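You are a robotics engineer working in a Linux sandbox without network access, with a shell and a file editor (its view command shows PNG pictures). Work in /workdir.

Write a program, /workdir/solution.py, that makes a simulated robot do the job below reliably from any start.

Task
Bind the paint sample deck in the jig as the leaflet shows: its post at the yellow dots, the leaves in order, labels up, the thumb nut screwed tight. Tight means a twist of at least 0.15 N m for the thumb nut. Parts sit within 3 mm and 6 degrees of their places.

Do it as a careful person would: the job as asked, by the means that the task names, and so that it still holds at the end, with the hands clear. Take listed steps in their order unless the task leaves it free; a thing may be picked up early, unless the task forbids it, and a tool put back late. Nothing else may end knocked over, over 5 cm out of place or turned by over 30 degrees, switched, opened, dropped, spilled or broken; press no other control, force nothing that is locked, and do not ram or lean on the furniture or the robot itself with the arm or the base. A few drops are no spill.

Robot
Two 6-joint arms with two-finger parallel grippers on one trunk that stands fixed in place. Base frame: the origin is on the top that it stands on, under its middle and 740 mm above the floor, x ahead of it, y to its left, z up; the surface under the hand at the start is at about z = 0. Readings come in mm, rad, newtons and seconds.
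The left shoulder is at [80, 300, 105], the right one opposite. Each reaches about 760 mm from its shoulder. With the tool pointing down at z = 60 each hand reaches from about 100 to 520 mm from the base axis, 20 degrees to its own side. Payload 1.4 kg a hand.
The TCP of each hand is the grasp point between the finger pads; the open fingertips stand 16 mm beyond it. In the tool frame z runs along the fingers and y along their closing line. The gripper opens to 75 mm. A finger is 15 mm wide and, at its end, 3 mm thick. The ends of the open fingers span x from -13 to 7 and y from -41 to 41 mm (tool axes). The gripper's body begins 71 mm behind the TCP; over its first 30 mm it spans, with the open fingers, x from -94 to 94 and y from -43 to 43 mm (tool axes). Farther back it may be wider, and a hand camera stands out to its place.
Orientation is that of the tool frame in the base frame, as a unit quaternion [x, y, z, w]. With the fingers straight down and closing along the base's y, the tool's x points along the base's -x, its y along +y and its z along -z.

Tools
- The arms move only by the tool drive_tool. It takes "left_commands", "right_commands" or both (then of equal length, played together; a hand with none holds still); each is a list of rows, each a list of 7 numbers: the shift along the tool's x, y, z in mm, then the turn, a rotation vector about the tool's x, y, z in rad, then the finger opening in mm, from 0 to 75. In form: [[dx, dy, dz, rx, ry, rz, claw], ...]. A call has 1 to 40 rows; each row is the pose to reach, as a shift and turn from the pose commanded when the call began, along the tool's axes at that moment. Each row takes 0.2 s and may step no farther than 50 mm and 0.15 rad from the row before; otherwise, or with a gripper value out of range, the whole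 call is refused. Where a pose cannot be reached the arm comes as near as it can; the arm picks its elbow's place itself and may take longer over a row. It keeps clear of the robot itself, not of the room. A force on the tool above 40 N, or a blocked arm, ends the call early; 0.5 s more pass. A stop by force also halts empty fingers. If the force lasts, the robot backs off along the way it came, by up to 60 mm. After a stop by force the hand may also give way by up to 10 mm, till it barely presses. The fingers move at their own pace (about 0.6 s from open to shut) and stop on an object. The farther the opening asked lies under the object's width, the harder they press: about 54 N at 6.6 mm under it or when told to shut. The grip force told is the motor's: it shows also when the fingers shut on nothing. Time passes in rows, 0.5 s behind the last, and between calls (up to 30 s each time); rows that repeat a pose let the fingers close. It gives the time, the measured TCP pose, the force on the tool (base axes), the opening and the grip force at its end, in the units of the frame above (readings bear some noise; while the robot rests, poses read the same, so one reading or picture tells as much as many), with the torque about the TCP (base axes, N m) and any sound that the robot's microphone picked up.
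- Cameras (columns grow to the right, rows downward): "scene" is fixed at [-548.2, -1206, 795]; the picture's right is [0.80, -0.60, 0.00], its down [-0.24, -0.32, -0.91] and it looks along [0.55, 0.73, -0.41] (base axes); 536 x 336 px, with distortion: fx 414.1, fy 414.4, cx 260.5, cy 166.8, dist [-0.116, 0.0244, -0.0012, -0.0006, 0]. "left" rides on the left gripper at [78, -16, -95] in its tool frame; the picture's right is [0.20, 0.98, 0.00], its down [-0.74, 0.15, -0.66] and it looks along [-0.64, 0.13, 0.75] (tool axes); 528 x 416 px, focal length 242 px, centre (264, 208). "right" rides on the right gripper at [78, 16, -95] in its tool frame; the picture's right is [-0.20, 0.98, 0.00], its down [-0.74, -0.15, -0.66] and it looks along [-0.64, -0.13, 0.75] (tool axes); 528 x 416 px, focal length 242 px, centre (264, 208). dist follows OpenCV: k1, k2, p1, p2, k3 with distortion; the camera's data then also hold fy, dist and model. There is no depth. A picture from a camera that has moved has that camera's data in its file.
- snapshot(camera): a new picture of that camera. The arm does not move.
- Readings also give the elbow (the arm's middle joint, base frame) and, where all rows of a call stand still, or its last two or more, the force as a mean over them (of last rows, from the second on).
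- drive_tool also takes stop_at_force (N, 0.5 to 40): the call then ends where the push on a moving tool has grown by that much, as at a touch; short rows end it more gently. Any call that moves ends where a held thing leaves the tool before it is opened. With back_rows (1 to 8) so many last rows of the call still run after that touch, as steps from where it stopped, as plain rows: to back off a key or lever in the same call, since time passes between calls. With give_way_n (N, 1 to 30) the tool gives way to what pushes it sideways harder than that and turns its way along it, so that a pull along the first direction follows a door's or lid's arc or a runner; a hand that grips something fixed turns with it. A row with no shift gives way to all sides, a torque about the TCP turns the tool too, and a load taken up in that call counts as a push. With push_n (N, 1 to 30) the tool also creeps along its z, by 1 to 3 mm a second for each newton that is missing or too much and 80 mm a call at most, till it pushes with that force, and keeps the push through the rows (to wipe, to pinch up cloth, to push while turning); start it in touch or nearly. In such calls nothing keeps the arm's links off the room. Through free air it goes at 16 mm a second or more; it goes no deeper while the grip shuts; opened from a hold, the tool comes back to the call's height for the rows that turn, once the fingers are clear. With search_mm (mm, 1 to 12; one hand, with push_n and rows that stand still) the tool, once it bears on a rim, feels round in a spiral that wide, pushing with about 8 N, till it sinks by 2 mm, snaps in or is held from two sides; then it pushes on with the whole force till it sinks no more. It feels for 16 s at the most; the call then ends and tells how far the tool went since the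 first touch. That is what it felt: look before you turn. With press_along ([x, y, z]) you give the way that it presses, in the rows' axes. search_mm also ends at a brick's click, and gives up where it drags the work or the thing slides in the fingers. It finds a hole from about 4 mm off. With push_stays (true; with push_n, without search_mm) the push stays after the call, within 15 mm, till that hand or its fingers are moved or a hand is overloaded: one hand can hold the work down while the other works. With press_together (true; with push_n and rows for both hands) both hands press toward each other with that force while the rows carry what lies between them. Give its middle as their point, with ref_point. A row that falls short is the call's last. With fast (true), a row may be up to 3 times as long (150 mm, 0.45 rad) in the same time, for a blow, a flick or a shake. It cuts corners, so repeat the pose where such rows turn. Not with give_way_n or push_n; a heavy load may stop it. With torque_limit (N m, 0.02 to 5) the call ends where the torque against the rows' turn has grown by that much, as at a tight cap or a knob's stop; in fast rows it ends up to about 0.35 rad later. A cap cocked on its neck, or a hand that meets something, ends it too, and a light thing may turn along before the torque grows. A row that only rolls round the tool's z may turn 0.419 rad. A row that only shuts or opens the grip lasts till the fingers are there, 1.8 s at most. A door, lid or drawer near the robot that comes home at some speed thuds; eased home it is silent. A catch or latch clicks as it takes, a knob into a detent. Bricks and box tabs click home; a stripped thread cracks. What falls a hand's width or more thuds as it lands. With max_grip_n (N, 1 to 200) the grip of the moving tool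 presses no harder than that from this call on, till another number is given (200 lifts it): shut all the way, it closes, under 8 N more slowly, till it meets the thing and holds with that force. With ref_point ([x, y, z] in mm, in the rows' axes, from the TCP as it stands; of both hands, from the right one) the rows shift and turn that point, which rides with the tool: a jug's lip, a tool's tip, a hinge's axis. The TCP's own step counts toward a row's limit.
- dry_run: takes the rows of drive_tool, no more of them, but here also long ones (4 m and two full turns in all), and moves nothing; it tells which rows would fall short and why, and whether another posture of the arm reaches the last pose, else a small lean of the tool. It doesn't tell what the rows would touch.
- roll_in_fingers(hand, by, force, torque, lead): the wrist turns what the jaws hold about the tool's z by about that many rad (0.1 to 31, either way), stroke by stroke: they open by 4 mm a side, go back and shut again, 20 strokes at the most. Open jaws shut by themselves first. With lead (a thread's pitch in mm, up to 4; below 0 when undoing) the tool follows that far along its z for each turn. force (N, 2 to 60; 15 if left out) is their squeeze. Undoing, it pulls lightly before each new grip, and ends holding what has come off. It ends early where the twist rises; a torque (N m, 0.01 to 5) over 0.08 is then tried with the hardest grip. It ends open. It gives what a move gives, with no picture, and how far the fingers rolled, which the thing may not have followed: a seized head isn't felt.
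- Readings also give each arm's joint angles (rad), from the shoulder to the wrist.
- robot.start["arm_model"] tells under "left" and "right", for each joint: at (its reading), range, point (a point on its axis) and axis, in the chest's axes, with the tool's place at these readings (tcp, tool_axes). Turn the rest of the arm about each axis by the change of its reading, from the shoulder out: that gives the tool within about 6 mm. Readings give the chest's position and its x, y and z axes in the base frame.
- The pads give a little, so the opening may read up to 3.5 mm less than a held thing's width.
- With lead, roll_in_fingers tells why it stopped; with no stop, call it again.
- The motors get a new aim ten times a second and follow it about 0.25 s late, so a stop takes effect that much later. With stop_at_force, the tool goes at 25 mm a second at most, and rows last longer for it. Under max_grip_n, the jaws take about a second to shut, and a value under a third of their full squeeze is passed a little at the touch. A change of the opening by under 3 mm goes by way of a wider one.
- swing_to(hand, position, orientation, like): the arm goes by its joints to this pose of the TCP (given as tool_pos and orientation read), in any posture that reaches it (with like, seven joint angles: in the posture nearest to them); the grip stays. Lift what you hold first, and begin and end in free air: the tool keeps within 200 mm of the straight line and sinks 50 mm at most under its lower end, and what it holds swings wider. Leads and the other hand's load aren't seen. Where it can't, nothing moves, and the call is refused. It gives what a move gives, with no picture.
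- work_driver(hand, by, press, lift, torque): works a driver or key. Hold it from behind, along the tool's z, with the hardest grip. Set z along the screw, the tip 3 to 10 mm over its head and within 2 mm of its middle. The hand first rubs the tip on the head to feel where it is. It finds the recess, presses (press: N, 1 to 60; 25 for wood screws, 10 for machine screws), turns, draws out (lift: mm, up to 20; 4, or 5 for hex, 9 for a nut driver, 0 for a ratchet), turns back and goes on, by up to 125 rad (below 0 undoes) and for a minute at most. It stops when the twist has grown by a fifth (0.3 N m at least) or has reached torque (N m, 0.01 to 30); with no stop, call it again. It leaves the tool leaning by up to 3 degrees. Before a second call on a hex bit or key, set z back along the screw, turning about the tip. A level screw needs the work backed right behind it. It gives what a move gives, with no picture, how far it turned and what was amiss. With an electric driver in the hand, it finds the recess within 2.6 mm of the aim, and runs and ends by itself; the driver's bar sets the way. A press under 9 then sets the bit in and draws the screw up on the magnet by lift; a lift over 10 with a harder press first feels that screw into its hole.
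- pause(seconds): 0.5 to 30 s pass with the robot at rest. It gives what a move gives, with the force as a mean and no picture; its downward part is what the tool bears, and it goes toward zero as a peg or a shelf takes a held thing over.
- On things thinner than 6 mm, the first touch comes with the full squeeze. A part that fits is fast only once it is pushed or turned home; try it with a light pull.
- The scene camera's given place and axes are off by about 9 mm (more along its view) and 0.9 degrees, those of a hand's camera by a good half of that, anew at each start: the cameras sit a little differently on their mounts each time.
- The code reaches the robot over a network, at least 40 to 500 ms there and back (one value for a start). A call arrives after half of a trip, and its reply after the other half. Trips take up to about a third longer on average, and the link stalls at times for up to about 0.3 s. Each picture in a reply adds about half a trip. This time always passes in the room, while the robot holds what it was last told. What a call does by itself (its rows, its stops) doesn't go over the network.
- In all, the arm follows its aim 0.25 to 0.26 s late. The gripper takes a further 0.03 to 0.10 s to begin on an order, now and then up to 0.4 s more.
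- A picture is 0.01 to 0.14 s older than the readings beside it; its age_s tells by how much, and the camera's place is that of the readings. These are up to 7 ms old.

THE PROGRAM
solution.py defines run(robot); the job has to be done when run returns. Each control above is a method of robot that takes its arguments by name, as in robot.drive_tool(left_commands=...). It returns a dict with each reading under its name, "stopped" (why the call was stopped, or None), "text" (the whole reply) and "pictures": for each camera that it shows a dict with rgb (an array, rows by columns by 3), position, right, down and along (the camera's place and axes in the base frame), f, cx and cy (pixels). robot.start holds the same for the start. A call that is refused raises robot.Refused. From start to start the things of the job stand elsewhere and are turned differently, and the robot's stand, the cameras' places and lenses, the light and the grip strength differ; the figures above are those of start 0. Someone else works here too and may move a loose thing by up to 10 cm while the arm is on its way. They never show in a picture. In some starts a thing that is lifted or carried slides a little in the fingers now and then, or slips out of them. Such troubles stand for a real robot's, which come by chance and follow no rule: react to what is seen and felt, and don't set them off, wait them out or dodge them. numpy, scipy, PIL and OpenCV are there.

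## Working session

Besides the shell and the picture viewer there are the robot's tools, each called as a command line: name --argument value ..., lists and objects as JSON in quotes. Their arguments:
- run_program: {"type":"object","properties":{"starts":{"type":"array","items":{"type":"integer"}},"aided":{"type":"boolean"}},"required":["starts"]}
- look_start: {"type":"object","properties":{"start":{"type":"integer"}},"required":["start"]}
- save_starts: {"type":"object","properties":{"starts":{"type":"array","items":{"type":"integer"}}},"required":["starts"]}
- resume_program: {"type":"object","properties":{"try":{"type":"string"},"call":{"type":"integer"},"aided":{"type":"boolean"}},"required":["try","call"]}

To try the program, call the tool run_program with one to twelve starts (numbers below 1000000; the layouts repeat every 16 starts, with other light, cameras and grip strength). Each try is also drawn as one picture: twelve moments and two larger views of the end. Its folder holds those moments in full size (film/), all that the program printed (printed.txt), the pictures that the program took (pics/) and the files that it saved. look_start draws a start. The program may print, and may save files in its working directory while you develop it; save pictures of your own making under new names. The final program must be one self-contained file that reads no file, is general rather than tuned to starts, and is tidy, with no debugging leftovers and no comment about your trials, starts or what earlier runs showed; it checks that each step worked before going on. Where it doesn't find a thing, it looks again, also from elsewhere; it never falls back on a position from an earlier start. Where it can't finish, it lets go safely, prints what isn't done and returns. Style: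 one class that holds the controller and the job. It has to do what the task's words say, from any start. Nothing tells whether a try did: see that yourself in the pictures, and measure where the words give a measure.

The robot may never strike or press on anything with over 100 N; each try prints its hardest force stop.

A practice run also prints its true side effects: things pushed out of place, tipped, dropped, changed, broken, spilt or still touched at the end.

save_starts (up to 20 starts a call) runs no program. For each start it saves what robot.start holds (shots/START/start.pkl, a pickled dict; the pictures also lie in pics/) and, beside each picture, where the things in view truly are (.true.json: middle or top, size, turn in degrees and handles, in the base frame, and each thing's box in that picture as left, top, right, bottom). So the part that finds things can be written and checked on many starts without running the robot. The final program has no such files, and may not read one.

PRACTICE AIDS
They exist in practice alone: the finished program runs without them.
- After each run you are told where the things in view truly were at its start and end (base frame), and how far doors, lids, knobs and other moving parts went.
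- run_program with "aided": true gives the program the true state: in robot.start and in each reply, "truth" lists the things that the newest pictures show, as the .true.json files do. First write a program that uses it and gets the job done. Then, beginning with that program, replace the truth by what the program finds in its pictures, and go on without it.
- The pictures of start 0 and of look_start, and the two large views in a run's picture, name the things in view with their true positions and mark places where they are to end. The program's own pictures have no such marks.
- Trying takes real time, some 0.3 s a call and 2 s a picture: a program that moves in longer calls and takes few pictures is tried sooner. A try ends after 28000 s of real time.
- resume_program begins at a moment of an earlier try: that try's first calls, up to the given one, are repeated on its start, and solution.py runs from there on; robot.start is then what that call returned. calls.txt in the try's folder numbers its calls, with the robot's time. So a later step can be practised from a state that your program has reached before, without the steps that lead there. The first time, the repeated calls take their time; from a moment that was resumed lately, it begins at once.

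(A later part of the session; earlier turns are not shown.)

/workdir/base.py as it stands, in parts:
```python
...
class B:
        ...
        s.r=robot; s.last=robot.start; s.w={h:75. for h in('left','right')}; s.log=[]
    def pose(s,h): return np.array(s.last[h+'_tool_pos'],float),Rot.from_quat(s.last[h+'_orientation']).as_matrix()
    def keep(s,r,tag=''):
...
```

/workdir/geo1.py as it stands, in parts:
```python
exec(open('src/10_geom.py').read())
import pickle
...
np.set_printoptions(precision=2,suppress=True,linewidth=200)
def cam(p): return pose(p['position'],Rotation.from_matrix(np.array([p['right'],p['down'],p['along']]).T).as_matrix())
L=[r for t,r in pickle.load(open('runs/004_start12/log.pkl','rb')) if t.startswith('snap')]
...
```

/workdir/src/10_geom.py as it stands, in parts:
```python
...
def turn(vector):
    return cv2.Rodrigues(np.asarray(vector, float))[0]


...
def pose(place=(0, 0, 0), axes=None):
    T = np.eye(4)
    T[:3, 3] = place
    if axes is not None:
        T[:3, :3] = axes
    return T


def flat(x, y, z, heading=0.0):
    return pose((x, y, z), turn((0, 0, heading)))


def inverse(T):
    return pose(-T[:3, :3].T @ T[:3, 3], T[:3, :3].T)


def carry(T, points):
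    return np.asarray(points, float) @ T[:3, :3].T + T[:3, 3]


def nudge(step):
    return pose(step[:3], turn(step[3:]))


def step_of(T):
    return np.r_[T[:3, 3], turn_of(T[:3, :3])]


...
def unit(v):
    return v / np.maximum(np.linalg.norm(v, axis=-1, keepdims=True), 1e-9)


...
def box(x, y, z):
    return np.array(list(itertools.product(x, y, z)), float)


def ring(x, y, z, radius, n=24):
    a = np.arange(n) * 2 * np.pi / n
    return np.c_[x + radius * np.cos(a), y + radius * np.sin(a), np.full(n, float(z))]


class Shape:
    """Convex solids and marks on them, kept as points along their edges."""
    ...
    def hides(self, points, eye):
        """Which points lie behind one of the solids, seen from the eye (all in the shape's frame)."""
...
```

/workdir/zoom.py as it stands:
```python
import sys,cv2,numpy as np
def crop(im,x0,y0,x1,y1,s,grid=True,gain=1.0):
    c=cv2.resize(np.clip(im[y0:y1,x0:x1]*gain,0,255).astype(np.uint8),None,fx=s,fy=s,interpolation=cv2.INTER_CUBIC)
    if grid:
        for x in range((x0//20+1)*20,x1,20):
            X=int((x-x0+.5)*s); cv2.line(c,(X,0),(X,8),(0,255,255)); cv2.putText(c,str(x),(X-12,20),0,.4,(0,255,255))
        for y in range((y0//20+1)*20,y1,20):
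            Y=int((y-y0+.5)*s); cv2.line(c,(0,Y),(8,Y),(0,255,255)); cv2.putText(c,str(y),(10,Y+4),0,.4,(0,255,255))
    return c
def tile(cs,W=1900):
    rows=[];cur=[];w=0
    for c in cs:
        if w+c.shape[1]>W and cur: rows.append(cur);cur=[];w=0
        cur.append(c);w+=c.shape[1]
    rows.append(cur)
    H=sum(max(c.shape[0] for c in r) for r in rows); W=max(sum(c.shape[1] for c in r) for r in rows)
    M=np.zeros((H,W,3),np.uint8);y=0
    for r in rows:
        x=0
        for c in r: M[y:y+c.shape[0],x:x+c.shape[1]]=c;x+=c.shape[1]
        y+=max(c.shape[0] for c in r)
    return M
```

View /workdir/v/a.png

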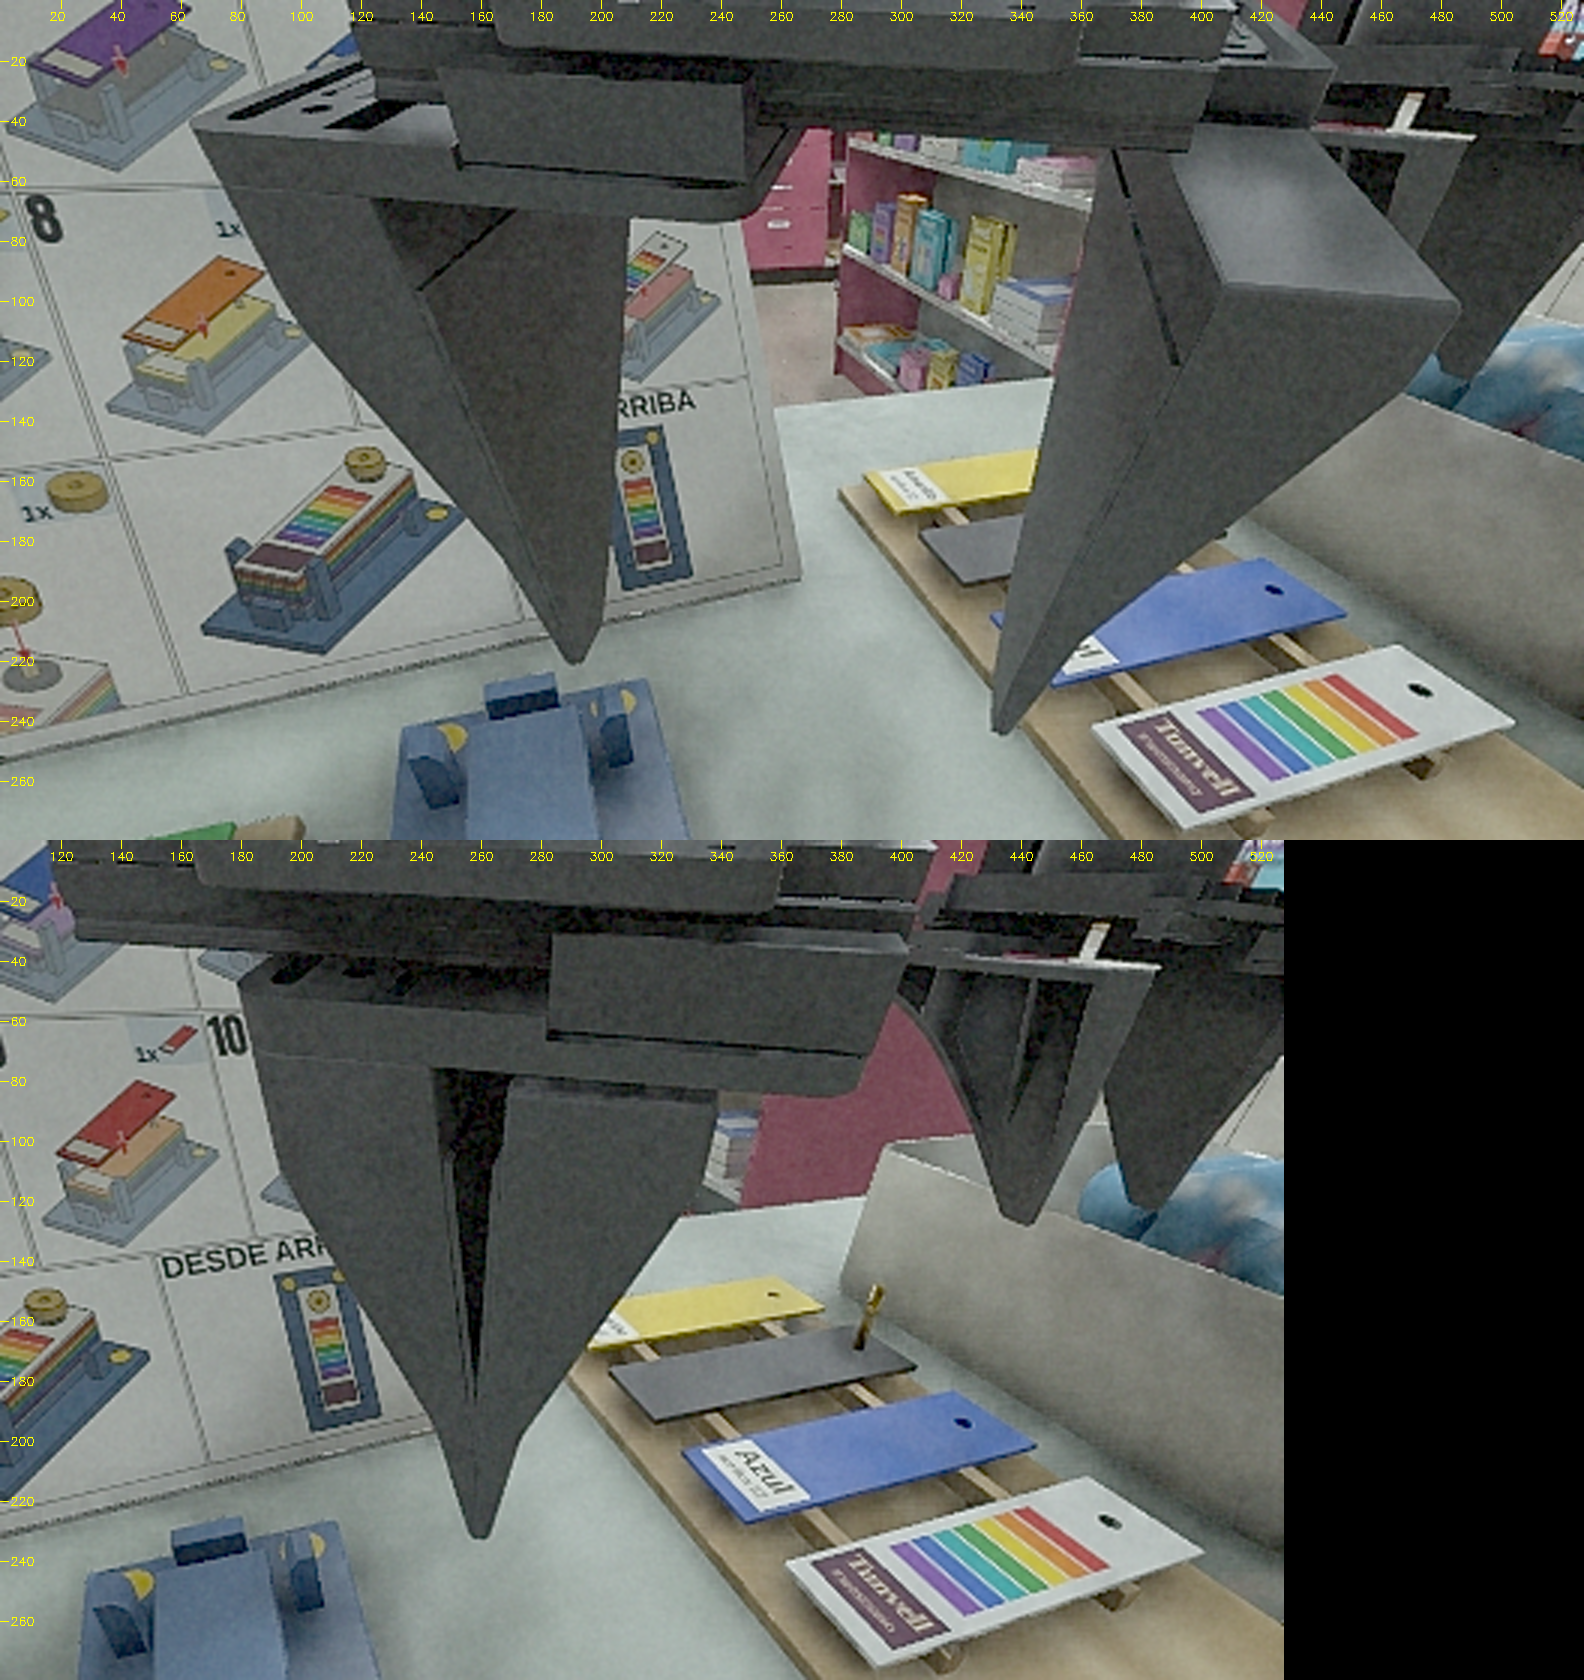

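```bash
cd /workdir; cat > src/30_view.py <<'E'


# ---------------------------------------------------------------- pictures

class View:
    """One picture of a hand camera. All poses in here are in the camera's frame."""

    def __init__(self, picture):
        self.rgb = np.asarray(picture["rgb"], np.float32)[..., :3]
        self.f = picture["f"]
        self.centre = np.array([picture["cx"], picture["cy"]]) - 0.5
        self.size = np.array(self.rgb.shape[1::-1])
        self.tone = np.sqrt(cv2.GaussianBlur(self.rgb, (0, 0), 0.6) + 4.0)
        self.blocked = np.zeros(self.rgb.shape[:2], np.uint8)

    def project(self, points):
        return self.f * points[..., :2] / np.maximum(points[..., 2:], 1.0) + self.centre

    def rays(self, pixels):
        xy = (np.asarray(pixels, float) - self.centre) / self.f
        return np.concatenate([xy, np.ones_like(xy[..., :1])], -1)

    def inside(self, pixels, margin=2):
        return ((pixels >= margin) & (pixels < self.size - 1 - margin)).all(-1)

    def free(self, pixels):
        u, v = np.clip(pixels.round().astype(int), 0, self.size - 1).T
        return self.inside(pixels) & (self.blocked[v, u] == 0)

    def outline(self, shape, T, grow=0):
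        """The pixels that a shape covers."""
        mask = np.zeros_like(self.blocked)
        for _, corners in shape.solids:
            points = carry(T, corners)
            if points[:, 2].min() > 5:
                hull = cv2.convexHull((self.project(points) * 16).astype(np.int32))
                cv2.fillConvexPoly(mask, hull, 1, shift=4)
        return cv2.dilate(mask, disc(grow)) if grow else mask

    def sample(self, image, pixels):
        grid = pixels.reshape(-1, pixels.shape[-2], 2).astype(np.float32)
        values = cv2.remap(image, grid, None, cv2.INTER_LINEAR, borderMode=cv2.BORDER_REPLICATE)
        return values.reshape(pixels.shape[:-1] + image.shape[2:])

    def edges_in_sight(self, shape, T, others=()):
        """Indices of the shape's edge points that the camera should see."""
        eye = inverse(T)[:3, 3]
        to_eye = unit(eye - shape.point)
        a, b = (to_eye * shape.face_a).sum(1), (to_eye * shape.face_b).sum(1)
        points = carry(T, shape.point)
        seen = np.where(shape.smooth, a * b < 0, np.maximum(a, b) > 0.02) & (points[:, 2] > 20)
        seen &= np.abs((to_eye * shape.along).sum(1)) < 0.97
        index = np.flatnonzero(seen & self.free(self.project(points)))
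        index = index[~shape.hides(shape.point[index], eye)]
        for other, place in others:
            back = inverse(place)
            index = index[~other.hides(carry(back, points[index]), back[:3, 3])]
        return index

    def match(self, shape, T, index, reach):
        """For each edge point: the picture's edge across it (pixel, normal, strength)."""
        points = carry(T, shape.point[index])
        pixels = self.project(points)
        along = unit(self.project(points + 0.1 * shape.along[index] @ T[:3, :3].T) - pixels)
        normal = along[:, ::-1] * (1, -1)
        offsets = np.arange(-reach - 1.5, reach + 1.6, 0.5)
        line = pixels[:, None] + offsets[:, None] * normal[:, None]
        profile = sum(self.sample(self.tone, line + k * along[:, None]) for k in (-1.2, 0, 1.2)) / 3
        change = profile[:, 4:] - profile[:, :-4]
        grey = change.mean(2, keepdims=True)
        strength = np.sqrt(grey[..., 0] ** 2 + 2.0 * ((change - grey) ** 2).sum(2))
        left, mid, right = strength[:, :-2], strength[:, 1:-1], strength[:, 2:]
        offsets = offsets[3:-3]
        score = np.sqrt(mid) * np.exp(-0.5 * (offsets / (0.7 * reach)) ** 2) * ((mid >= left) & (mid > right))
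        rows, best = np.arange(len(index)), score.argmax(1)
        left, mid, right = left[rows, best], mid[rows, best], right[rows, best]
        shift = offsets[best] + 0.25 * (right - left) / np.maximum(2 * mid - left - right, 1e-6)
        found = score[rows, best] > 0
        return pixels + np.where(found, shift, 0)[:, None] * normal, normal, np.where(found, mid, 0)


def disc(radius):
    return cv2.getStructuringElement(cv2.MORPH_ELLIPSE, (2 * radius + 1, 2 * radius + 1))
E
cat > dev.py <<'E'
import pickle,glob,json,sys
for _f in ('src/10_geom.py','src/30_view.py'): exec(open(_f).read())
from scipy.optimize import least_squares
from zoom import crop,tile
np.set_printoptions(precision=2,suppress=True,linewidth=200)
def cam(p): return pose(p['position'],Rotation.from_matrix(np.array([p['right'],p['down'],p['along']]).T).as_matrix())
def tool(r,h): return pose(r[h+'_tool_pos'],Rotation.from_quat(r[h+'_orientation']).as_matrix())
def snaps(run): return [r for t,r in pickle.load(open(f'runs/{run}/log.pkl','rb')) if t.startswith('snap')]
def draw(v,items,s=3,gamma=.7,box=None):
    im=cv2.resize((255*(v.rgb[...,::-1]/255)**gamma).astype(np.uint8),None,fx=s,fy=s,interpolation=cv2.INTER_CUBIC)
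    for sh,T,*o in items:
        i=v.edges_in_sight(sh,T,*o)
        for u in v.project(carry(T,sh.point[i])): cv2.circle(im,tuple(((u+.5)*s*16-8).astype(int)),12,(0,0,255),-1,cv2.LINE_AA,4)
    im=im[::-1,::-1]
    if box: im=im[box[1]*s:box[3]*s,box[0]*s:box[2]*s]
    return im.copy()
E
cat > geo2.py <<'E'
from dev import *
L=snaps('005_start13')
print([ (r['left_width'],r['right_width']) for r in L[:4]])
M=inverse(tool(L[0],'left'))@cam(L[0]['pictures']['left']); print(M)
def tri(a,b,sgn):
    v=View(L[0]['pictures']['left']); A=[];Bv=[]
    for (u,w),(x0,oy),wd in ((a,(0,0),L[0]['left_width']),(b,(100,840),L[3]['left_width'])):
        d=unit(M[:3,:3]@v.rays([527-(x0+u/3-.5),415-((w-oy)/3-.5)])); o=M[:3,3]-[0,sgn*wd/2,0]
        Pm=np.eye(3)-np.outer(d,d); A.append(Pm);Bv.append(Pm@o)
    x,res,*_=np.linalg.lstsq(np.vstack(A),np.hstack(Bv),rcond=None); return x,res
for n,a,b,s in [('tip out',(568,660),(471,1535),1),('kink',(500,563),(440,1428),1),('kink2',(290,312),(281,1168),1),('o',(232,186),(258,1052),1),('top',(193,127),(240,985),1),('car',(745,218),(855,1092),1),('in',(418,292),(442,1150),1),('blk',(455,150),(548,1030),1),('blk2',(742,85),(905,950),1),
  ('tip out',(1008,734),(488,1537),-1),('kink',(1080,640),(520,1435),-1),('corner',(1460,308),(715,1195),-1),('cin',(1226,283),(500,1160),-1)]: print(n,*tri(a,b,s))
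E
python3 geo2.py
```

```text
[(75.0, 75.0), (46.1, 75.0), (26.0, 75.0), (0.0, 75.0)]
[[  0.2   -0.74  -0.64  77.94]
 [  0.98   0.15   0.13 -16.29]
 [ -0.    -0.66   0.75 -94.77]
 [  0.     0.     0.     1.  ]]
tip out [7.17 2.31 7.93] [0.]
kink [  8.71   6.04 -18.28] [1.44]
kink2 [  5.88  23.19 -54.24] [1.31]
o [  5.34  22.93 -66.96] [0.]
top [  6.46  22.64 -72.89] [0.12]
car [  5.66 -34.08 -67.91] [0.]
in [  6.37   4.06 -58.5 ] [0.99]
blk [  7.79  -6.69 -72.19] [0.41]
blk2 [  4.94 -34.17 -78.26] [0.]
tip out [ 6.53 -0.56  8.56] [0.]
kink [  5.18  -5.18 -16.19] [0.34]
corner [  7.88 -23.18 -62.31] [27.8]
cin [ 10.58  -2.72 -64.4 ] [19.66]
```

```bash
cd /workdir; cat >> geo2.py <<'E'
print()
v=View(L[0]['pictures']['left'])
def hit(u,w,ax,val,sgn):
    d=M[:3,:3]@v.rays([527-(u/3-.5),415-(w/3-.5)]); o=M[:3,3]-[0,sgn*37.5,0]
    return o+d*(val-o[ax])/d[ax]
for uv,y in (((582,663),.9),((600,630),.9),((608,585),.9),((620,400),2),((630,218),3)): print('far+',hit(*uv,1,y,1))
for uv,y in (((993,732),.9),((995,680),.9),((1020,580),.9),((1060,370),0),((1100,152),-1)): print('far-',hit(*uv,1,y,-1))
for uv in ((1460,308),(1226,283),(1080,640),(1008,734),(993,732),(1180,362)): print('near-',hit(*uv,0,6.3,-1))
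for uv in ((1310,130),(1170,152)): print('top-',hit(*uv,2,-66,-1))
E
python3 geo2.py | tail -18; python3 -c "
from zoom import *
r=lambda f:(255*(cv2.imread(f)/255.)**.6)
cv2.imwrite('v/a.png',tile([crop(r('shots/1/pics/000_scene.png'),70,60,230,190,5),crop(r('shots/14/pics/000_scene.png'),340,110,470,220,5)],1900))"
```

```text
far+ [ 5.52  0.9  10.47]
far+ [-3.06  0.9  10.95]
far+ [-10.05   0.9    5.62]
far+ [-32.69   2.   -20.56]
far+ [-52.61   3.   -44.81]
far- [ 2.93  0.9  13.87]
far- [-8.39  0.9  13.51]
far- [-15.26   0.9   -6.06]
far- [-41.55   0.   -30.53]
far- [-70.32  -1.   -54.62]
near- [  6.3  -22.33 -65.58]
near- [  6.3   -3.21 -66.  ]
near- [  6.3   -4.88 -16.8 ]
near- [ 6.3  -0.62  8.82]
near- [6.3  1.81 8.99]
near- [  6.3   -2.26 -58.34]
top- [-42.65 -21.76 -66.  ]
top- [-29.98  -2.99 -66.  ]
```

View /workdir/v/a.png

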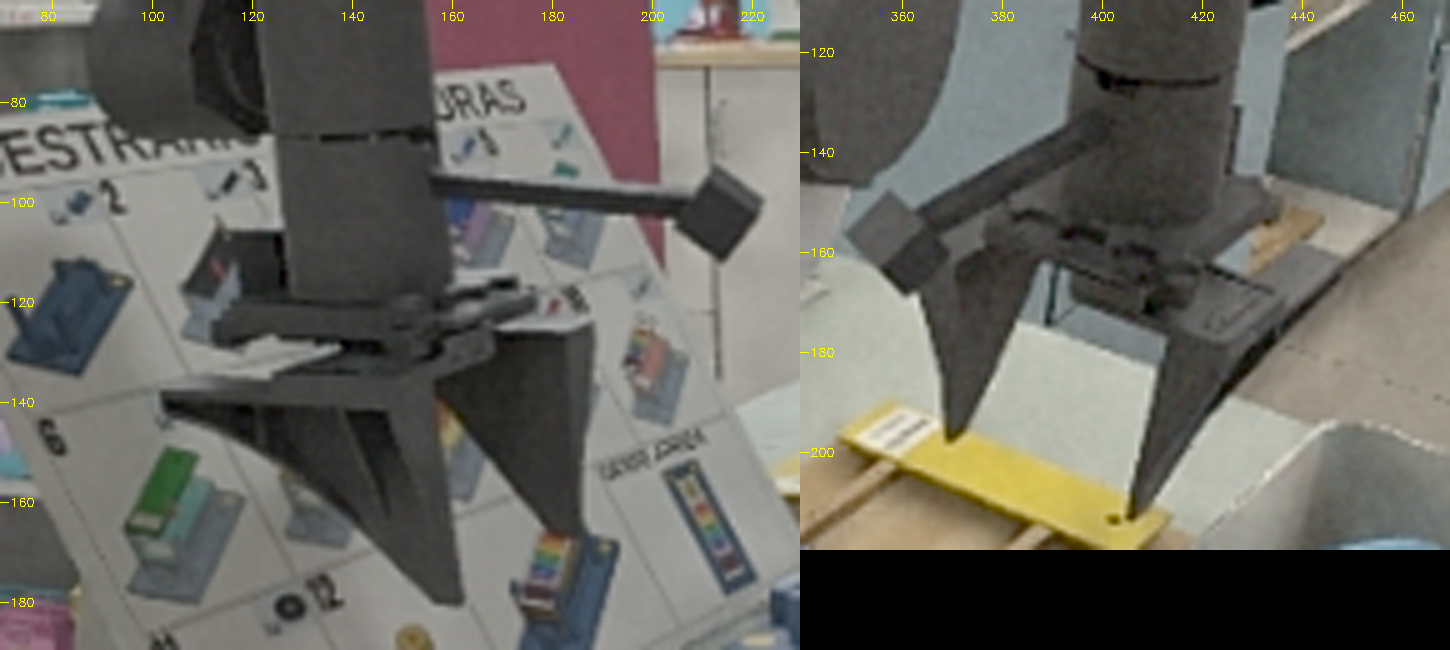

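```bash
cd /workdir; cat > bundle.py <<'E'
from dev import *
from scipy.sparse import lil_matrix
class Rec(Shape):
    def __init__(s): super().__init__(); s.C=[]; s.E=[]; s.fast=False
    def solid(s,c,tag='',spacing=3.):
        s.base=len(s.C); s.C+=list(np.asarray(c,float)); return s if Rec.quick else super().solid(c,tag,spacing)
    def mark(s,o,tag,spacing=3.):
        s.base=len(s.C); s.C+=list(np.asarray(o,float)); return s if Rec.quick else super().mark(o,tag,spacing)
    def edge(s,p,q,a,b,tag,spacing,smooth=False):
        C=np.array(s.C[s.base:]); i=s.base+np.linalg.norm(C-p,axis=1).argmin(); j=s.base+np.linalg.norm(C-q,axis=1).argmin()
        n=max(1,int(np.linalg.norm(q-p)/spacing)); s.E+=[(i,j,(k+.5)/n) for k in range(n)]
        super().edge(p,q,a,b,tag,spacing,smooth)
Rec.quick=False
def corners(build,P):
    Rec.quick=True; C=np.array(build(P,Rec()).C); Rec.quick=False; return C
def bundle(build,P,free,obs,poses,prior,reaches,select=None,psig=3.,verbose=True):
    """obs: (view, pose id, fixed right factor, selector); poses: id->T; prior(id,T)->residuals"""
    P0=dict(P)
    for reach in reaches:
        sh=build(P,Rec()); E=np.array(sh.E); C0=corners(build,P)
        dC=np.array([corners(build,dict(P,**{k:P[k]+.01}))-C0 for k in free]).reshape(len(free),len(C0),3)/.01
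        i,j,t=E[:,0].astype(int),E[:,1].astype(int),E[:,2:]
        dP=dC[:,i]*(1-t)+dC[:,j]*t
        ids=list(poses); n=len(free)+6*len(ids); H=np.zeros((n,n)); g=np.zeros(n); allr=[]; per={}
        for v,pid,F,sel in obs:
            T=poses[pid]@F; ix=v.edges_in_sight(sh,T)
            if sel: ix=sel(v,sh,T,ix)
            if len(ix)<3: continue
            q,nr,st=v.match(sh,T,ix,reach); X=carry(T,sh.point[ix]); r=((v.project(X)-q)*nr).sum(1)
            G=np.c_[nr,-(nr*X[:,:2]).sum(1)/X[:,2]]*(v.f/X[:,2:])
            Go=G@poses[pid][:3,:3]; Xo=carry(F,sh.point[ix])
            J=np.c_[np.einsum('knd,nd->nk',dP[:,ix],G@T[:3,:3]),Go,np.cross(Xo,Go)]
            w=np.clip(st/1.,0,1)**2/(1+(r/(.25*reach))**2)**2
            k=np.r_[np.arange(len(free)),len(free)+6*ids.index(pid)+np.arange(6)]
            H[np.ix_(k,k)]+=J.T@(J*w[:,None]); g[k]+=J.T@(w*r); allr+=list(r[st>.5]); per.setdefault(pid,[]).extend(r[st>.5])
        for a,pid in enumerate(ids):
            k=len(free)+6*a+np.arange(6); r=prior(pid,poses[pid]); J=np.array([(prior(pid,poses[pid]@nudge(1e-4*e))-r)/1e-4 for e in np.eye(6)]).T
            H[np.ix_(k,k)]+=J.T@J; g[k]+=J.T@r
        for a,k in enumerate(free): H[a,a]+=1/psig**2; g[a]+=(P[k]-P0[k])/psig**2
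        d=-np.linalg.solve(H,g)
        for a,k in enumerate(free): P[k]+=d[a]
        for a,pid in enumerate(ids): poses[pid]=poses[pid]@nudge(d[len(free)+6*a:][:6])
    if verbose: print('med',np.median(np.abs(allr)).round(3),{k:round(float(P[k]),2) for k in free})
    return {k:np.mean(np.abs(r)<.7) for k,r in per.items()}
E
cat > geo3.py <<'E'
from bundle import *
P=dict(xn=6.5,xn2=6.5,x0=-5,x1=-13,x2=-38,x3=-66,z0=16,z1=8,zk=-12,z2=-22,z3=-50,zc=-58,zc2=-48,o0=2.,ok=5.5,oc=22.5,oc2=23,i0=0.,i3=2.5)
def build(P,S):
    g=type('g',(),P)
    for s,tag in ((1,'L'),(-1,'R')):
        yin=lambda z:g.i0+(g.i3-g.i0)*(16-z)/70
        lv=lambda z,xf,o,xn=g.xn:[(xn,s*yin(z),z),(xf,s*yin(z),z),(xn,s*o,z),(xf,s*(yin(z)+1.5),z)]
        sh=lambda c:np.array(c)+[0,s*500,0]
        S.solid(sh(lv(g.z0,g.x0,g.o0)+[(g.x1,s*yin(g.z1),g.z1)]+lv(g.zk,g.x1+(g.x2-g.x1)*(g.zk-g.z1)/(g.z2-g.z1),g.ok)),tag)
        zc,oc=(g.zc2,g.oc2) if s>0 else (g.zc,g.oc)
        S.solid(sh(lv(g.zk,g.x1+(g.x2-g.x1)*(g.zk-g.z1)/(g.z2-g.z1),g.ok)+[(g.xn2,s*oc,zc),(g.xn2,s*yin(zc),zc),(g.x3,s*yin(g.z3),g.z3),(g.x3+25,s*oc,zc)]),tag)
    return S
obs=[];poses={};nom={}
def sel(tag):
    def f(v,sh,T,ix):
        ix=ix[sh.tag[ix]==tag]; eye=inverse(T)[:3,3]; e=eye-sh.point[ix]
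        ix=ix[((e*sh.face_a[ix]).sum(1)*(e*sh.face_b[ix]).sum(1)<0)&(sh.point[ix,2]>-42)]
        m=cv2.erode(v.outline(sh,T),disc(2)); u=v.project(carry(T,sh.point[ix])).round().astype(int)
        return ix[m[u[:,1],u[:,0]]==0]
    return f
def add(r,h,key,M=None):
    v=View(r['pictures'][h]); w=r[h+'_width']
    if key not in poses: nom[key]=inverse(cam(r['pictures'][h]))@tool(r,h); poses[key]=nom[key].copy()
    obs.append((v,key,pose((0,w/2-500,0)),sel('L'))); obs.append((v,key,pose((0,500-w/2,0)),sel('R')))
for s in range(16):
    r=pickle.load(open(f'shots/{s}/start.pkl','rb'))
    for h in ('left','right'): add(r,h,(s,h))
for s in (12,13):
    L=snaps(f'005_start{s}')
    for k in list(range(4))+[5,9,14]: add(L[k],'left',(s,'left'))
    for k in list(range(31,35))+[38,44,50]: add(L[k],'right',(s,'right'))
def prior(k,T): return step_of(nom[k]@inverse(T))/[3,3,4,.006,.006,.006]
bundle(build,P,[],obs,poses,prior,[25,25,20,15,10,10])
q=bundle(build,P,[k for k in P if k not in('z0','z2','z3')],obs,poses,prior,[8,8,6,6,4,4,3,3,2.5,2.5,2,2,2])
D=np.array([step_of(nom[k]@inverse(poses[k]))*[1,1,1,57.3,57.3,57.3] for k in poses]); print(D.mean(0),D.std(0)); print(np.array(list(q.values())))
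print(D[24:28]); pickle.dump((P,poses),open('fing.pkl','wb'))
sh=build(P,Shape())
cv2.imwrite('v/a.png',tile([draw(obs[i][0],[(sh,poses[obs[i][1]]@obs[j][2]) for j in (i,i+1)],2,.5,(40,0,500,280)) for i in (0,6,66,len(obs)-8)]))
E
python3 geo3.py
```

```text
med 0.63 {}
med 0.123 {'xn': 6.54, 'xn2': 7.05, 'x0': -3.72, 'x1': -15.88, 'x2': -39.45, 'x3': -62.96, 'z1': 5.19, 'zk': -9.95, 'zc': -56.49, 'zc2': -48.15, 'o0': 2.75, 'ok': 7.28, 'oc': 26.25, 'oc2': 22.58, 'i0': -0.17, 'i3': 3.12}
[ 0.42 -0.52  1.11 -0.01 -0.03  0.02] [2.86 2.76 5.6  0.11 0.22 0.24]
[0.98 0.95 0.97 0.95 0.97 0.92 0.95 0.96 0.99 0.93 0.95 0.98 0.94 0.95 0.96 0.96 0.9  0.99 0.94 0.96 0.97 0.92 0.98 0.99 0.92 0.9  0.91 0.89 0.71 0.95 0.97 0.96]
[[ 0.58 -1.25 11.52 -0.11 -0.55  0.54]
 [ 4.63 -1.01  0.88  0.06  0.69  0.47]
 [-0.32 -4.55  1.61 -0.15 -0.54  0.21]
 [ 3.16 -0.5   1.03 -0.03 -0.2  -0.02]]
```

View /workdir/v/a.png

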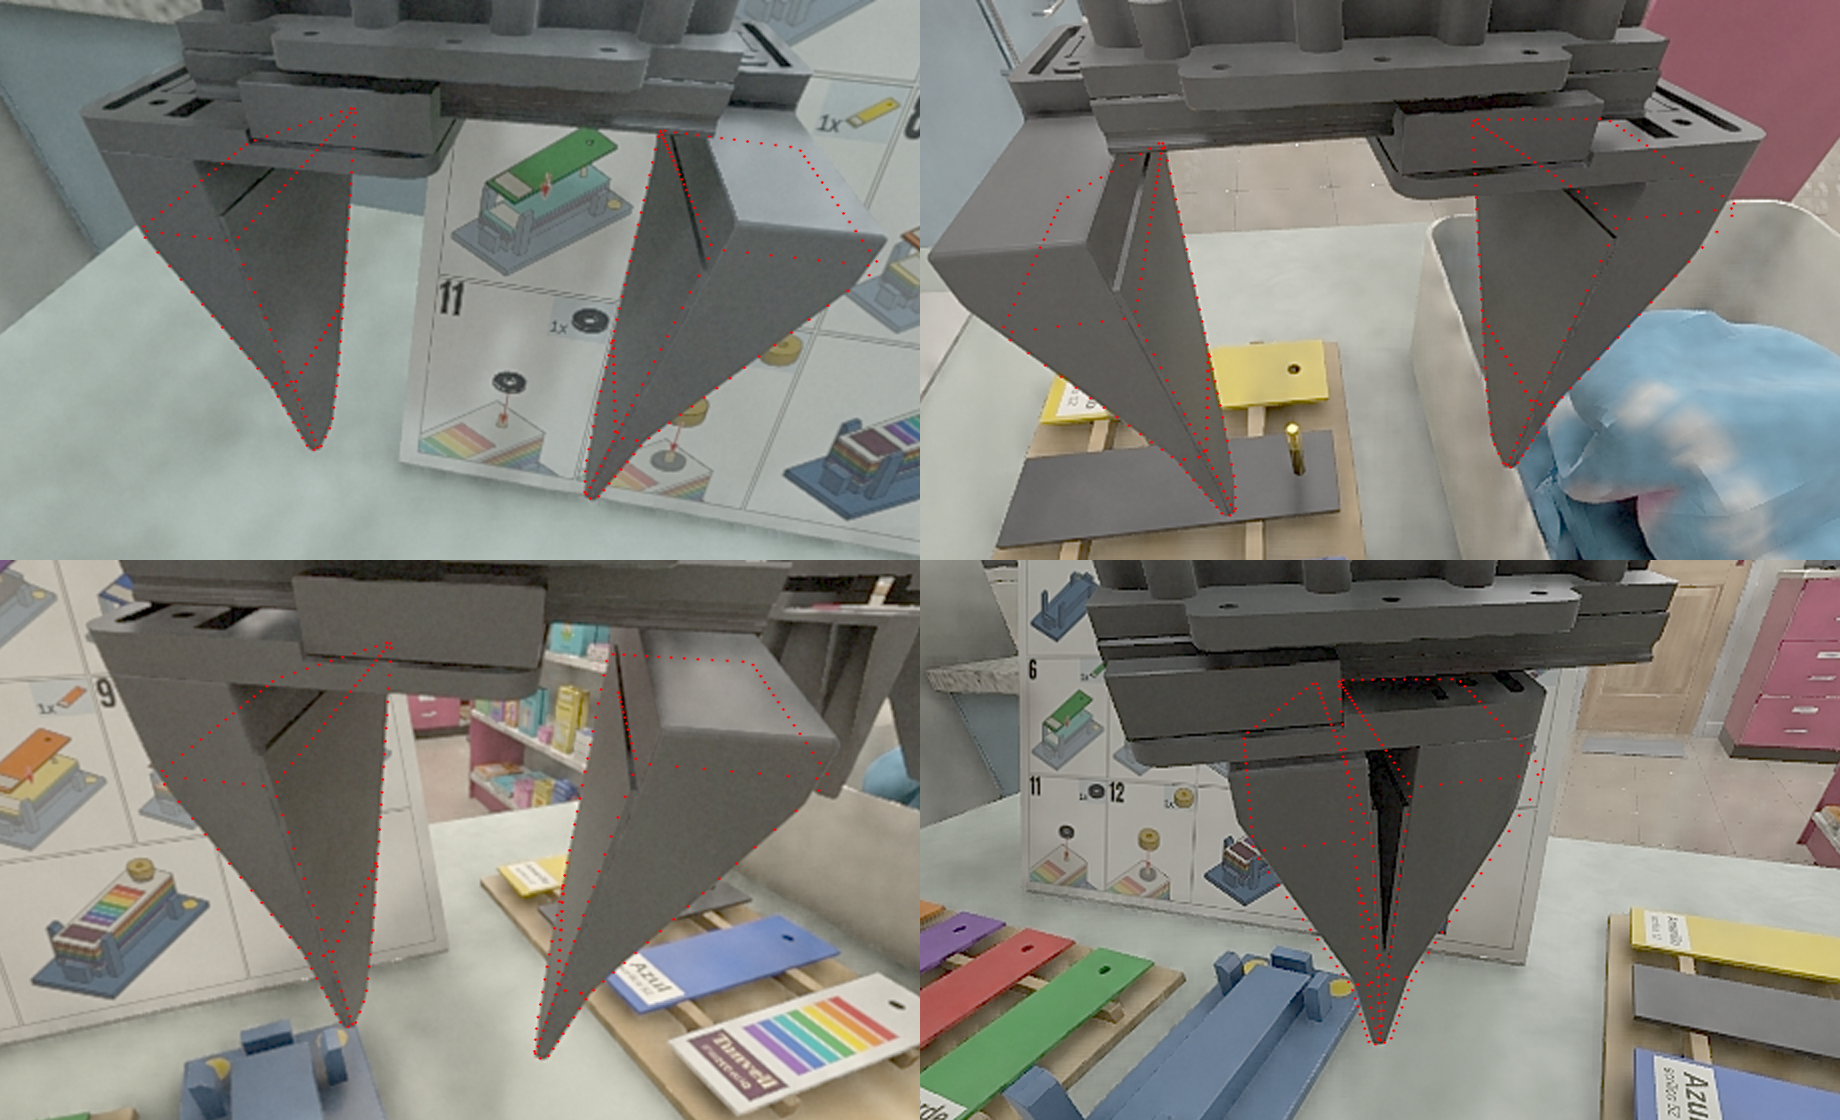

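```bash
cd /workdir; python3 - <<'E'
s=open('geo3.py').read()
s=s.replace("i3=2.5)","i3=2.5,y=0,gain=0)").replace("[0,s*500,0]","[0,s*(500+g.y),0]").replace("zc2=-48,","").replace(",oc2=23","").replace("(g.zc2,g.oc2) if s>0 else (g.zc,g.oc)","g.zc,g.oc").replace("zc=-58","zc=-48").replace("oc=22.5","oc=22")
a=s.index("bundle(build,P,[],obs"); b=s.index("D=np.array")
s=s[:a]+"""
few=[o for o in obs if o[1][0] in (12,13)]; fp={k:poses[k] for k in poses if k[0] in (12,13)}
fr=[k for k in P if k not in('z0','z2','z3','zc','i0','gain')]
bundle(build,P,[],few,fp,prior,[25,25,20,15,10,10])
print(bundle(build,P,fr,few,fp,prior,[12,12,10,10,8,8,6,6,4,4,3,3,2.5,2.5,2,2,2]))
poses.update(fp)
bundle(build,P,[],obs,poses,prior,[25,25,20,15,10,10,6,4,3])
q=bundle(build,P,fr,obs,poses,prior,[4,3,3,2.5,2.5,2,2,2])
"""+s[b:]
open('geo3.py','w').write(s)
E
python3 geo3.py; python3 -c "
from dev import *
L=snaps('005_start13'); print([r['right_width'] for r in L[31:35]])"
```

```text
med 0.678 {}
med 0.131 {'xn': 6.62, 'xn2': 6.81, 'x0': -3.52, 'x1': -15.02, 'x2': -39.45, 'x3': -62.86, 'z1': 5.86, 'zk': -10.15, 'o0': 2.98, 'ok': 7.56, 'oc': 23.14, 'i3': 3.29, 'y': -0.2}
{(12, 'left'): np.float64(0.9106145251396648), (12, 'right'): np.float64(0.9036312849162011), (13, 'left'): np.float64(0.9137931034482759), (13, 'right'): np.float64(0.8980446927374302)}
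med 0.127 {}
med 0.119 {'xn': 6.83, 'xn2': 7.27, 'x0': -3.54, 'x1': -16.57, 'x2': -39.09, 'x3': -62.67, 'z1': 4.23, 'zk': -10.19, 'o0': 2.89, 'ok': 7.48, 'oc': 22.81, 'i3': 3.27, 'y': -0.11}
[ 0.62 -0.75  1.65  0.   -0.06  0.  ] [2.9  2.72 4.94 0.11 0.23 0.24]
[0.98 0.97 0.98 0.96 0.97 0.94 0.96 0.95 1.   0.94 0.95 0.97 0.95 0.96 0.98 0.96 0.7  0.99 0.94 0.96 0.97 0.96 0.98 0.98 0.92 0.9  0.91 0.9  0.96 0.96 0.94 0.96]
[[ 0.81 -1.35 11.16 -0.07 -0.62  0.54]
 [ 4.67 -1.2   0.57  0.07  0.65  0.45]
 [-0.09 -4.65  1.23 -0.12 -0.61  0.21]
 [ 3.22 -0.7   0.71 -0.03 -0.25 -0.04]]
[75.0, 46.1, 26.0, 0.0]
```

```bash
cd /workdir; cat >> geo3.py <<'E'
for v,key,F,sl in obs[64:]:
    T=poses[key]@F; ix=sl(v,sh,T,v.edges_in_sight(sh,T)); q,nr,st=v.match(sh,T,ix,5); X=carry(T,sh.point[ix]); r=((v.project(X)-q)*nr).sum(1)
    dy=((v.project(X+.1*T[:3,1])-v.project(X))*nr).sum(1)/.1; e=-r/dy; z=sh.point[ix,2]; out=np.abs(np.abs(sh.point[ix,1])-500)>3.3
    print(key,'%.1f'%(500-abs(F[1,3])),'outer %.2f inner %.2f'%(np.median(e[out]),np.median(e[~out]) if (~out).any() else 9),end=' | ' if F[1,3]<0 else '\n')
E
python3 geo3.py | tail -28 | grep -v "37.[45] outer.*37.[45]"
```

```text
(12, 'left') 23.0 outer -0.04 inner 0.01 | (12, 'left') 23.0 outer -0.04 inner 0.01
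(12, 'left') 13.0 outer -0.04 inner -0.01 | (12, 'left') 13.0 outer -0.06 inner 0.07
(12, 'left') 0.0 outer -1.16 inner -0.01 | (12, 'left') 0.0 outer 1.00 inner 1.15
(12, 'right') 23.0 outer 0.02 inner -0.20 | (12, 'right') 23.0 outer 0.04 inner 0.01
(12, 'right') 13.0 outer 0.10 inner -0.14 | (12, 'right') 13.0 outer 0.03 inner 0.02
(12, 'right') 0.0 outer -0.97 inner -1.10 | (12, 'right') 0.0 outer 1.18 inner 0.27
(13, 'left') 23.1 outer -0.07 inner -0.05 | (13, 'left') 23.1 outer -0.02 inner 0.14
(13, 'left') 13.0 outer -0.00 inner -0.04 | (13, 'left') 13.0 outer -0.08 inner 1877831213016772.75
(13, 'left') 0.0 outer -1.15 inner -0.36 | (13, 'left') 0.0 outer 0.98 inner 1.08
(13, 'right') 23.1 outer -0.01 inner -0.17 | (13, 'right') 23.1 outer 0.06 inner 0.09
(13, 'right') 13.0 outer 0.05 inner -0.17 | (13, 'right') 13.0 outer 0.02 inner 0.09
(13, 'right') 0.0 outer -1.04 inner -1.11 | (13, 'right') 0.0 outer 1.20 inner 0.28
(13, 'right') 37.2 outer 0.04 inner 0.03 | (13, 'right') 37.2 outer -0.06 inner -0.01
(13, 'right') 37.2 outer 0.02 inner 0.04 | (13, 'right') 37.2 outer -0.03 inner -0.04
(13, 'right') 37.2 outer 0.04 inner -0.01 | (13, 'right') 37.2 outer -0.05 inner 0.01/workdir/geo3.py:47: RuntimeWarning: divide by zero encountered in divide
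  dy=((v.project(X+.1*T[:3,1])-v.project(X))*nr).sum(1)/.1; e=-r/dy; z=sh.point[ix,2]; out=np.abs(np.abs(sh.point[ix,1])-500)>3.3
```

```bash
cd /workdir; cat > geo4.py <<'E'
from bundle import *
FP,FT=pickle.load(open('fing.pkl','rb'))
def hand(w):
    S=Shape()
    for s in (1,-1):
        lv=lambda z,xf,i,o:[(6.8,s*(w/2+i),z),(xf,s*(w/2+i),z),(6.8,s*(w/2+o),z),(xf,s*(w/2+i+1.5),z)]
        S.solid(lv(16,-3.5,-.1,2.8)+[(-15.5,s*(w/2+.4),5.2)]+lv(-10.2,-28.6,1.1,7.4))
        S.solid(lv(-10.2,-28.6,1.1,7.4)+lv(-58,-69,3.2,27))
    S.solid(box((-70,8),(-70,70),(-85,-58)))
    return S
P={'h': 8.0, 'dx': 83.5, 'dy': 30.7,'dr':8, 'bx': 70.5, 'by': 17.6, 'bz': 24, 'e0': 77.1, 'e1': 85.1, 'ey': 11.7, 'ez': 28.9, 'sx0': 51.7, 'sx1': 64.9, 'y0': 24.4, 'y1': 27.8, 'y2': 32.9, 'sz': 35.3, 'sc': 31, 'tx0': -52.0, 'tx1': -65.5, 'tc': 56.1,'tz':61,'X':95,'Y':45}
def build(P,S):
    g=type('g',(),P)
    S.solid(box((-g.X,g.X),(-g.Y,g.Y),(0,g.h)),'base',4).solid(box((-g.bx,g.bx),(-g.by,g.by),(g.h,g.bz)),'bed',4)
    for s in (1,-1):
        S.solid(box((s*g.e0,s*g.e1),(-g.ey,g.ey),(g.h,g.ez)),'stop')
        for xs,c,z in (((g.sx0,g.sx1),g.sc,g.sz),((g.tx0,g.tx1),g.tc,g.tz)):
            S.solid([(x,s*y,zz) for x in xs for y,zz in ((g.y0,g.h),(g.y0,c),(g.y1,z),(g.y2,z),(g.y2,g.h))],'guide')
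        S.mark(ring(g.dx,s*g.dy,g.h+.1,g.dr),'dot')
    return S
if __name__=='__main__':
  sh=build(P,Shape()); obs=[];poses={};nom={};info={}
  for s in (12,13):
    L=snaps(f'005_start{s}')
    for k in list(range(4,26))+list(range(35,57)):
        h='left' if k<31 else 'right'; r=L[k]; v=View(r['pictures'][h]); v.blocked=v.outline(hand(r[h+'_width']),FT[(s,h)],3)
        T=FT[(s,h)]@inverse(tool(r,h))@flat(330,50,0); key=(s,h,k); nom[key]=T
        # coarse: shift of the blue silhouette
        rgb=v.rgb; blue=((rgb[...,2]>rgb[...,0]*1.15)&(rgb[...,2]>rgb[...,1]*1.05)).astype(np.float32)*2-1; blue[v.blocked>0]=0
        best=None
        for a in np.radians(np.arange(-6,7,2)):
            m=v.outline(sh,T@flat(0,0,0,a)).astype(np.float32)
            c=cv2.matchTemplate(np.pad(blue,40),m,cv2.TM_CCORR); j=np.unravel_index(c.argmax(),c.shape)
            if best is None or c.max()>best[0]: best=(c.max(),a,j[1]-40,j[0]-40)
        poses[key]=pose(axes=turn([-best[3]/300,best[2]/300,0]))@T@flat(0,0,0,best[1]); obs.append((v,key,np.eye(4),None)); info[key]=r
  def prior(k,T): return step_of(inverse(nom[k])@T)/[30,30,30,.1,.1,.1]
  bundle(build,P,[],obs,poses,prior,[14,12,10,8,8,6,6,4,4,3])
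  q=bundle(build,P,[k for k in P if k not in('X',)],obs,poses,prior,[4,4,3,3,2.5,2.5,2,2,2]); print(np.array(list(q.values())))
  pickle.dump((P,poses,q,{k:{a:b for a,b in r.items() if a!='pictures'} for k,r in info.items()}),open('jig.pkl','wb'))
  sh=build(P,Shape())
  cv2.imwrite('v/a.png',tile([draw(obs[i][0],[(sh,poses[obs[i][1]])],2,.7,(60,180,500,416)) for i in (0,7,25,30)]))
E
time python3 geo4.py
```

```text
med 0.438 {}
med 0.222 {'h': 5.77, 'dx': 82.94, 'dy': 30.07, 'dr': 8.13, 'bx': 70.3, 'by': 17.92, 'bz': 22.21, 'e0': 76.29, 'e1': 85.21, 'ey': 11.7, 'ez': 25.97, 'sx0': 51.56, 'sx1': 65.13, 'y0': 24.01, 'y1': 27.19, 'y2': 33.03, 'sz': 31.16, 'sc': 25.87, 'tx0': -51.53, 'tx1': -65.31, 'tc': 52.22, 'tz': 57.35, 'Y': 44.82}
[0.84 0.81 0.81 0.76 0.84 0.94 0.9  0.88 0.91 0.84 0.84 0.87 0.86 0.88 0.79 0.87 0.8  0.88 0.91 0.87 0.89 0.92 0.9  0.83 0.88 0.9  0.87 0.9  0.89 0.87 0.89 0.86 0.87 0.88 0.87 0.9  0.87 0.86 0.87
 0.87 0.92 0.82 0.87 0.87 0.85 0.83 0.85 0.94 0.84 0.96 0.93 0.89 0.89 0.86 0.83 0.88 0.86 0.85 0.85 0.86 0.82 0.92 0.91 0.89 0.86 0.91 0.74 0.82 0.66 0.87 0.61 0.91 0.79 0.9  0.65 0.66 0.84 0.9
 0.86 0.74 0.83 0.89 0.88 0.9  0.91 0.83 0.88 0.89]
real	0m12.436s
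user	0m11.198s
sys	0m1.341s
```

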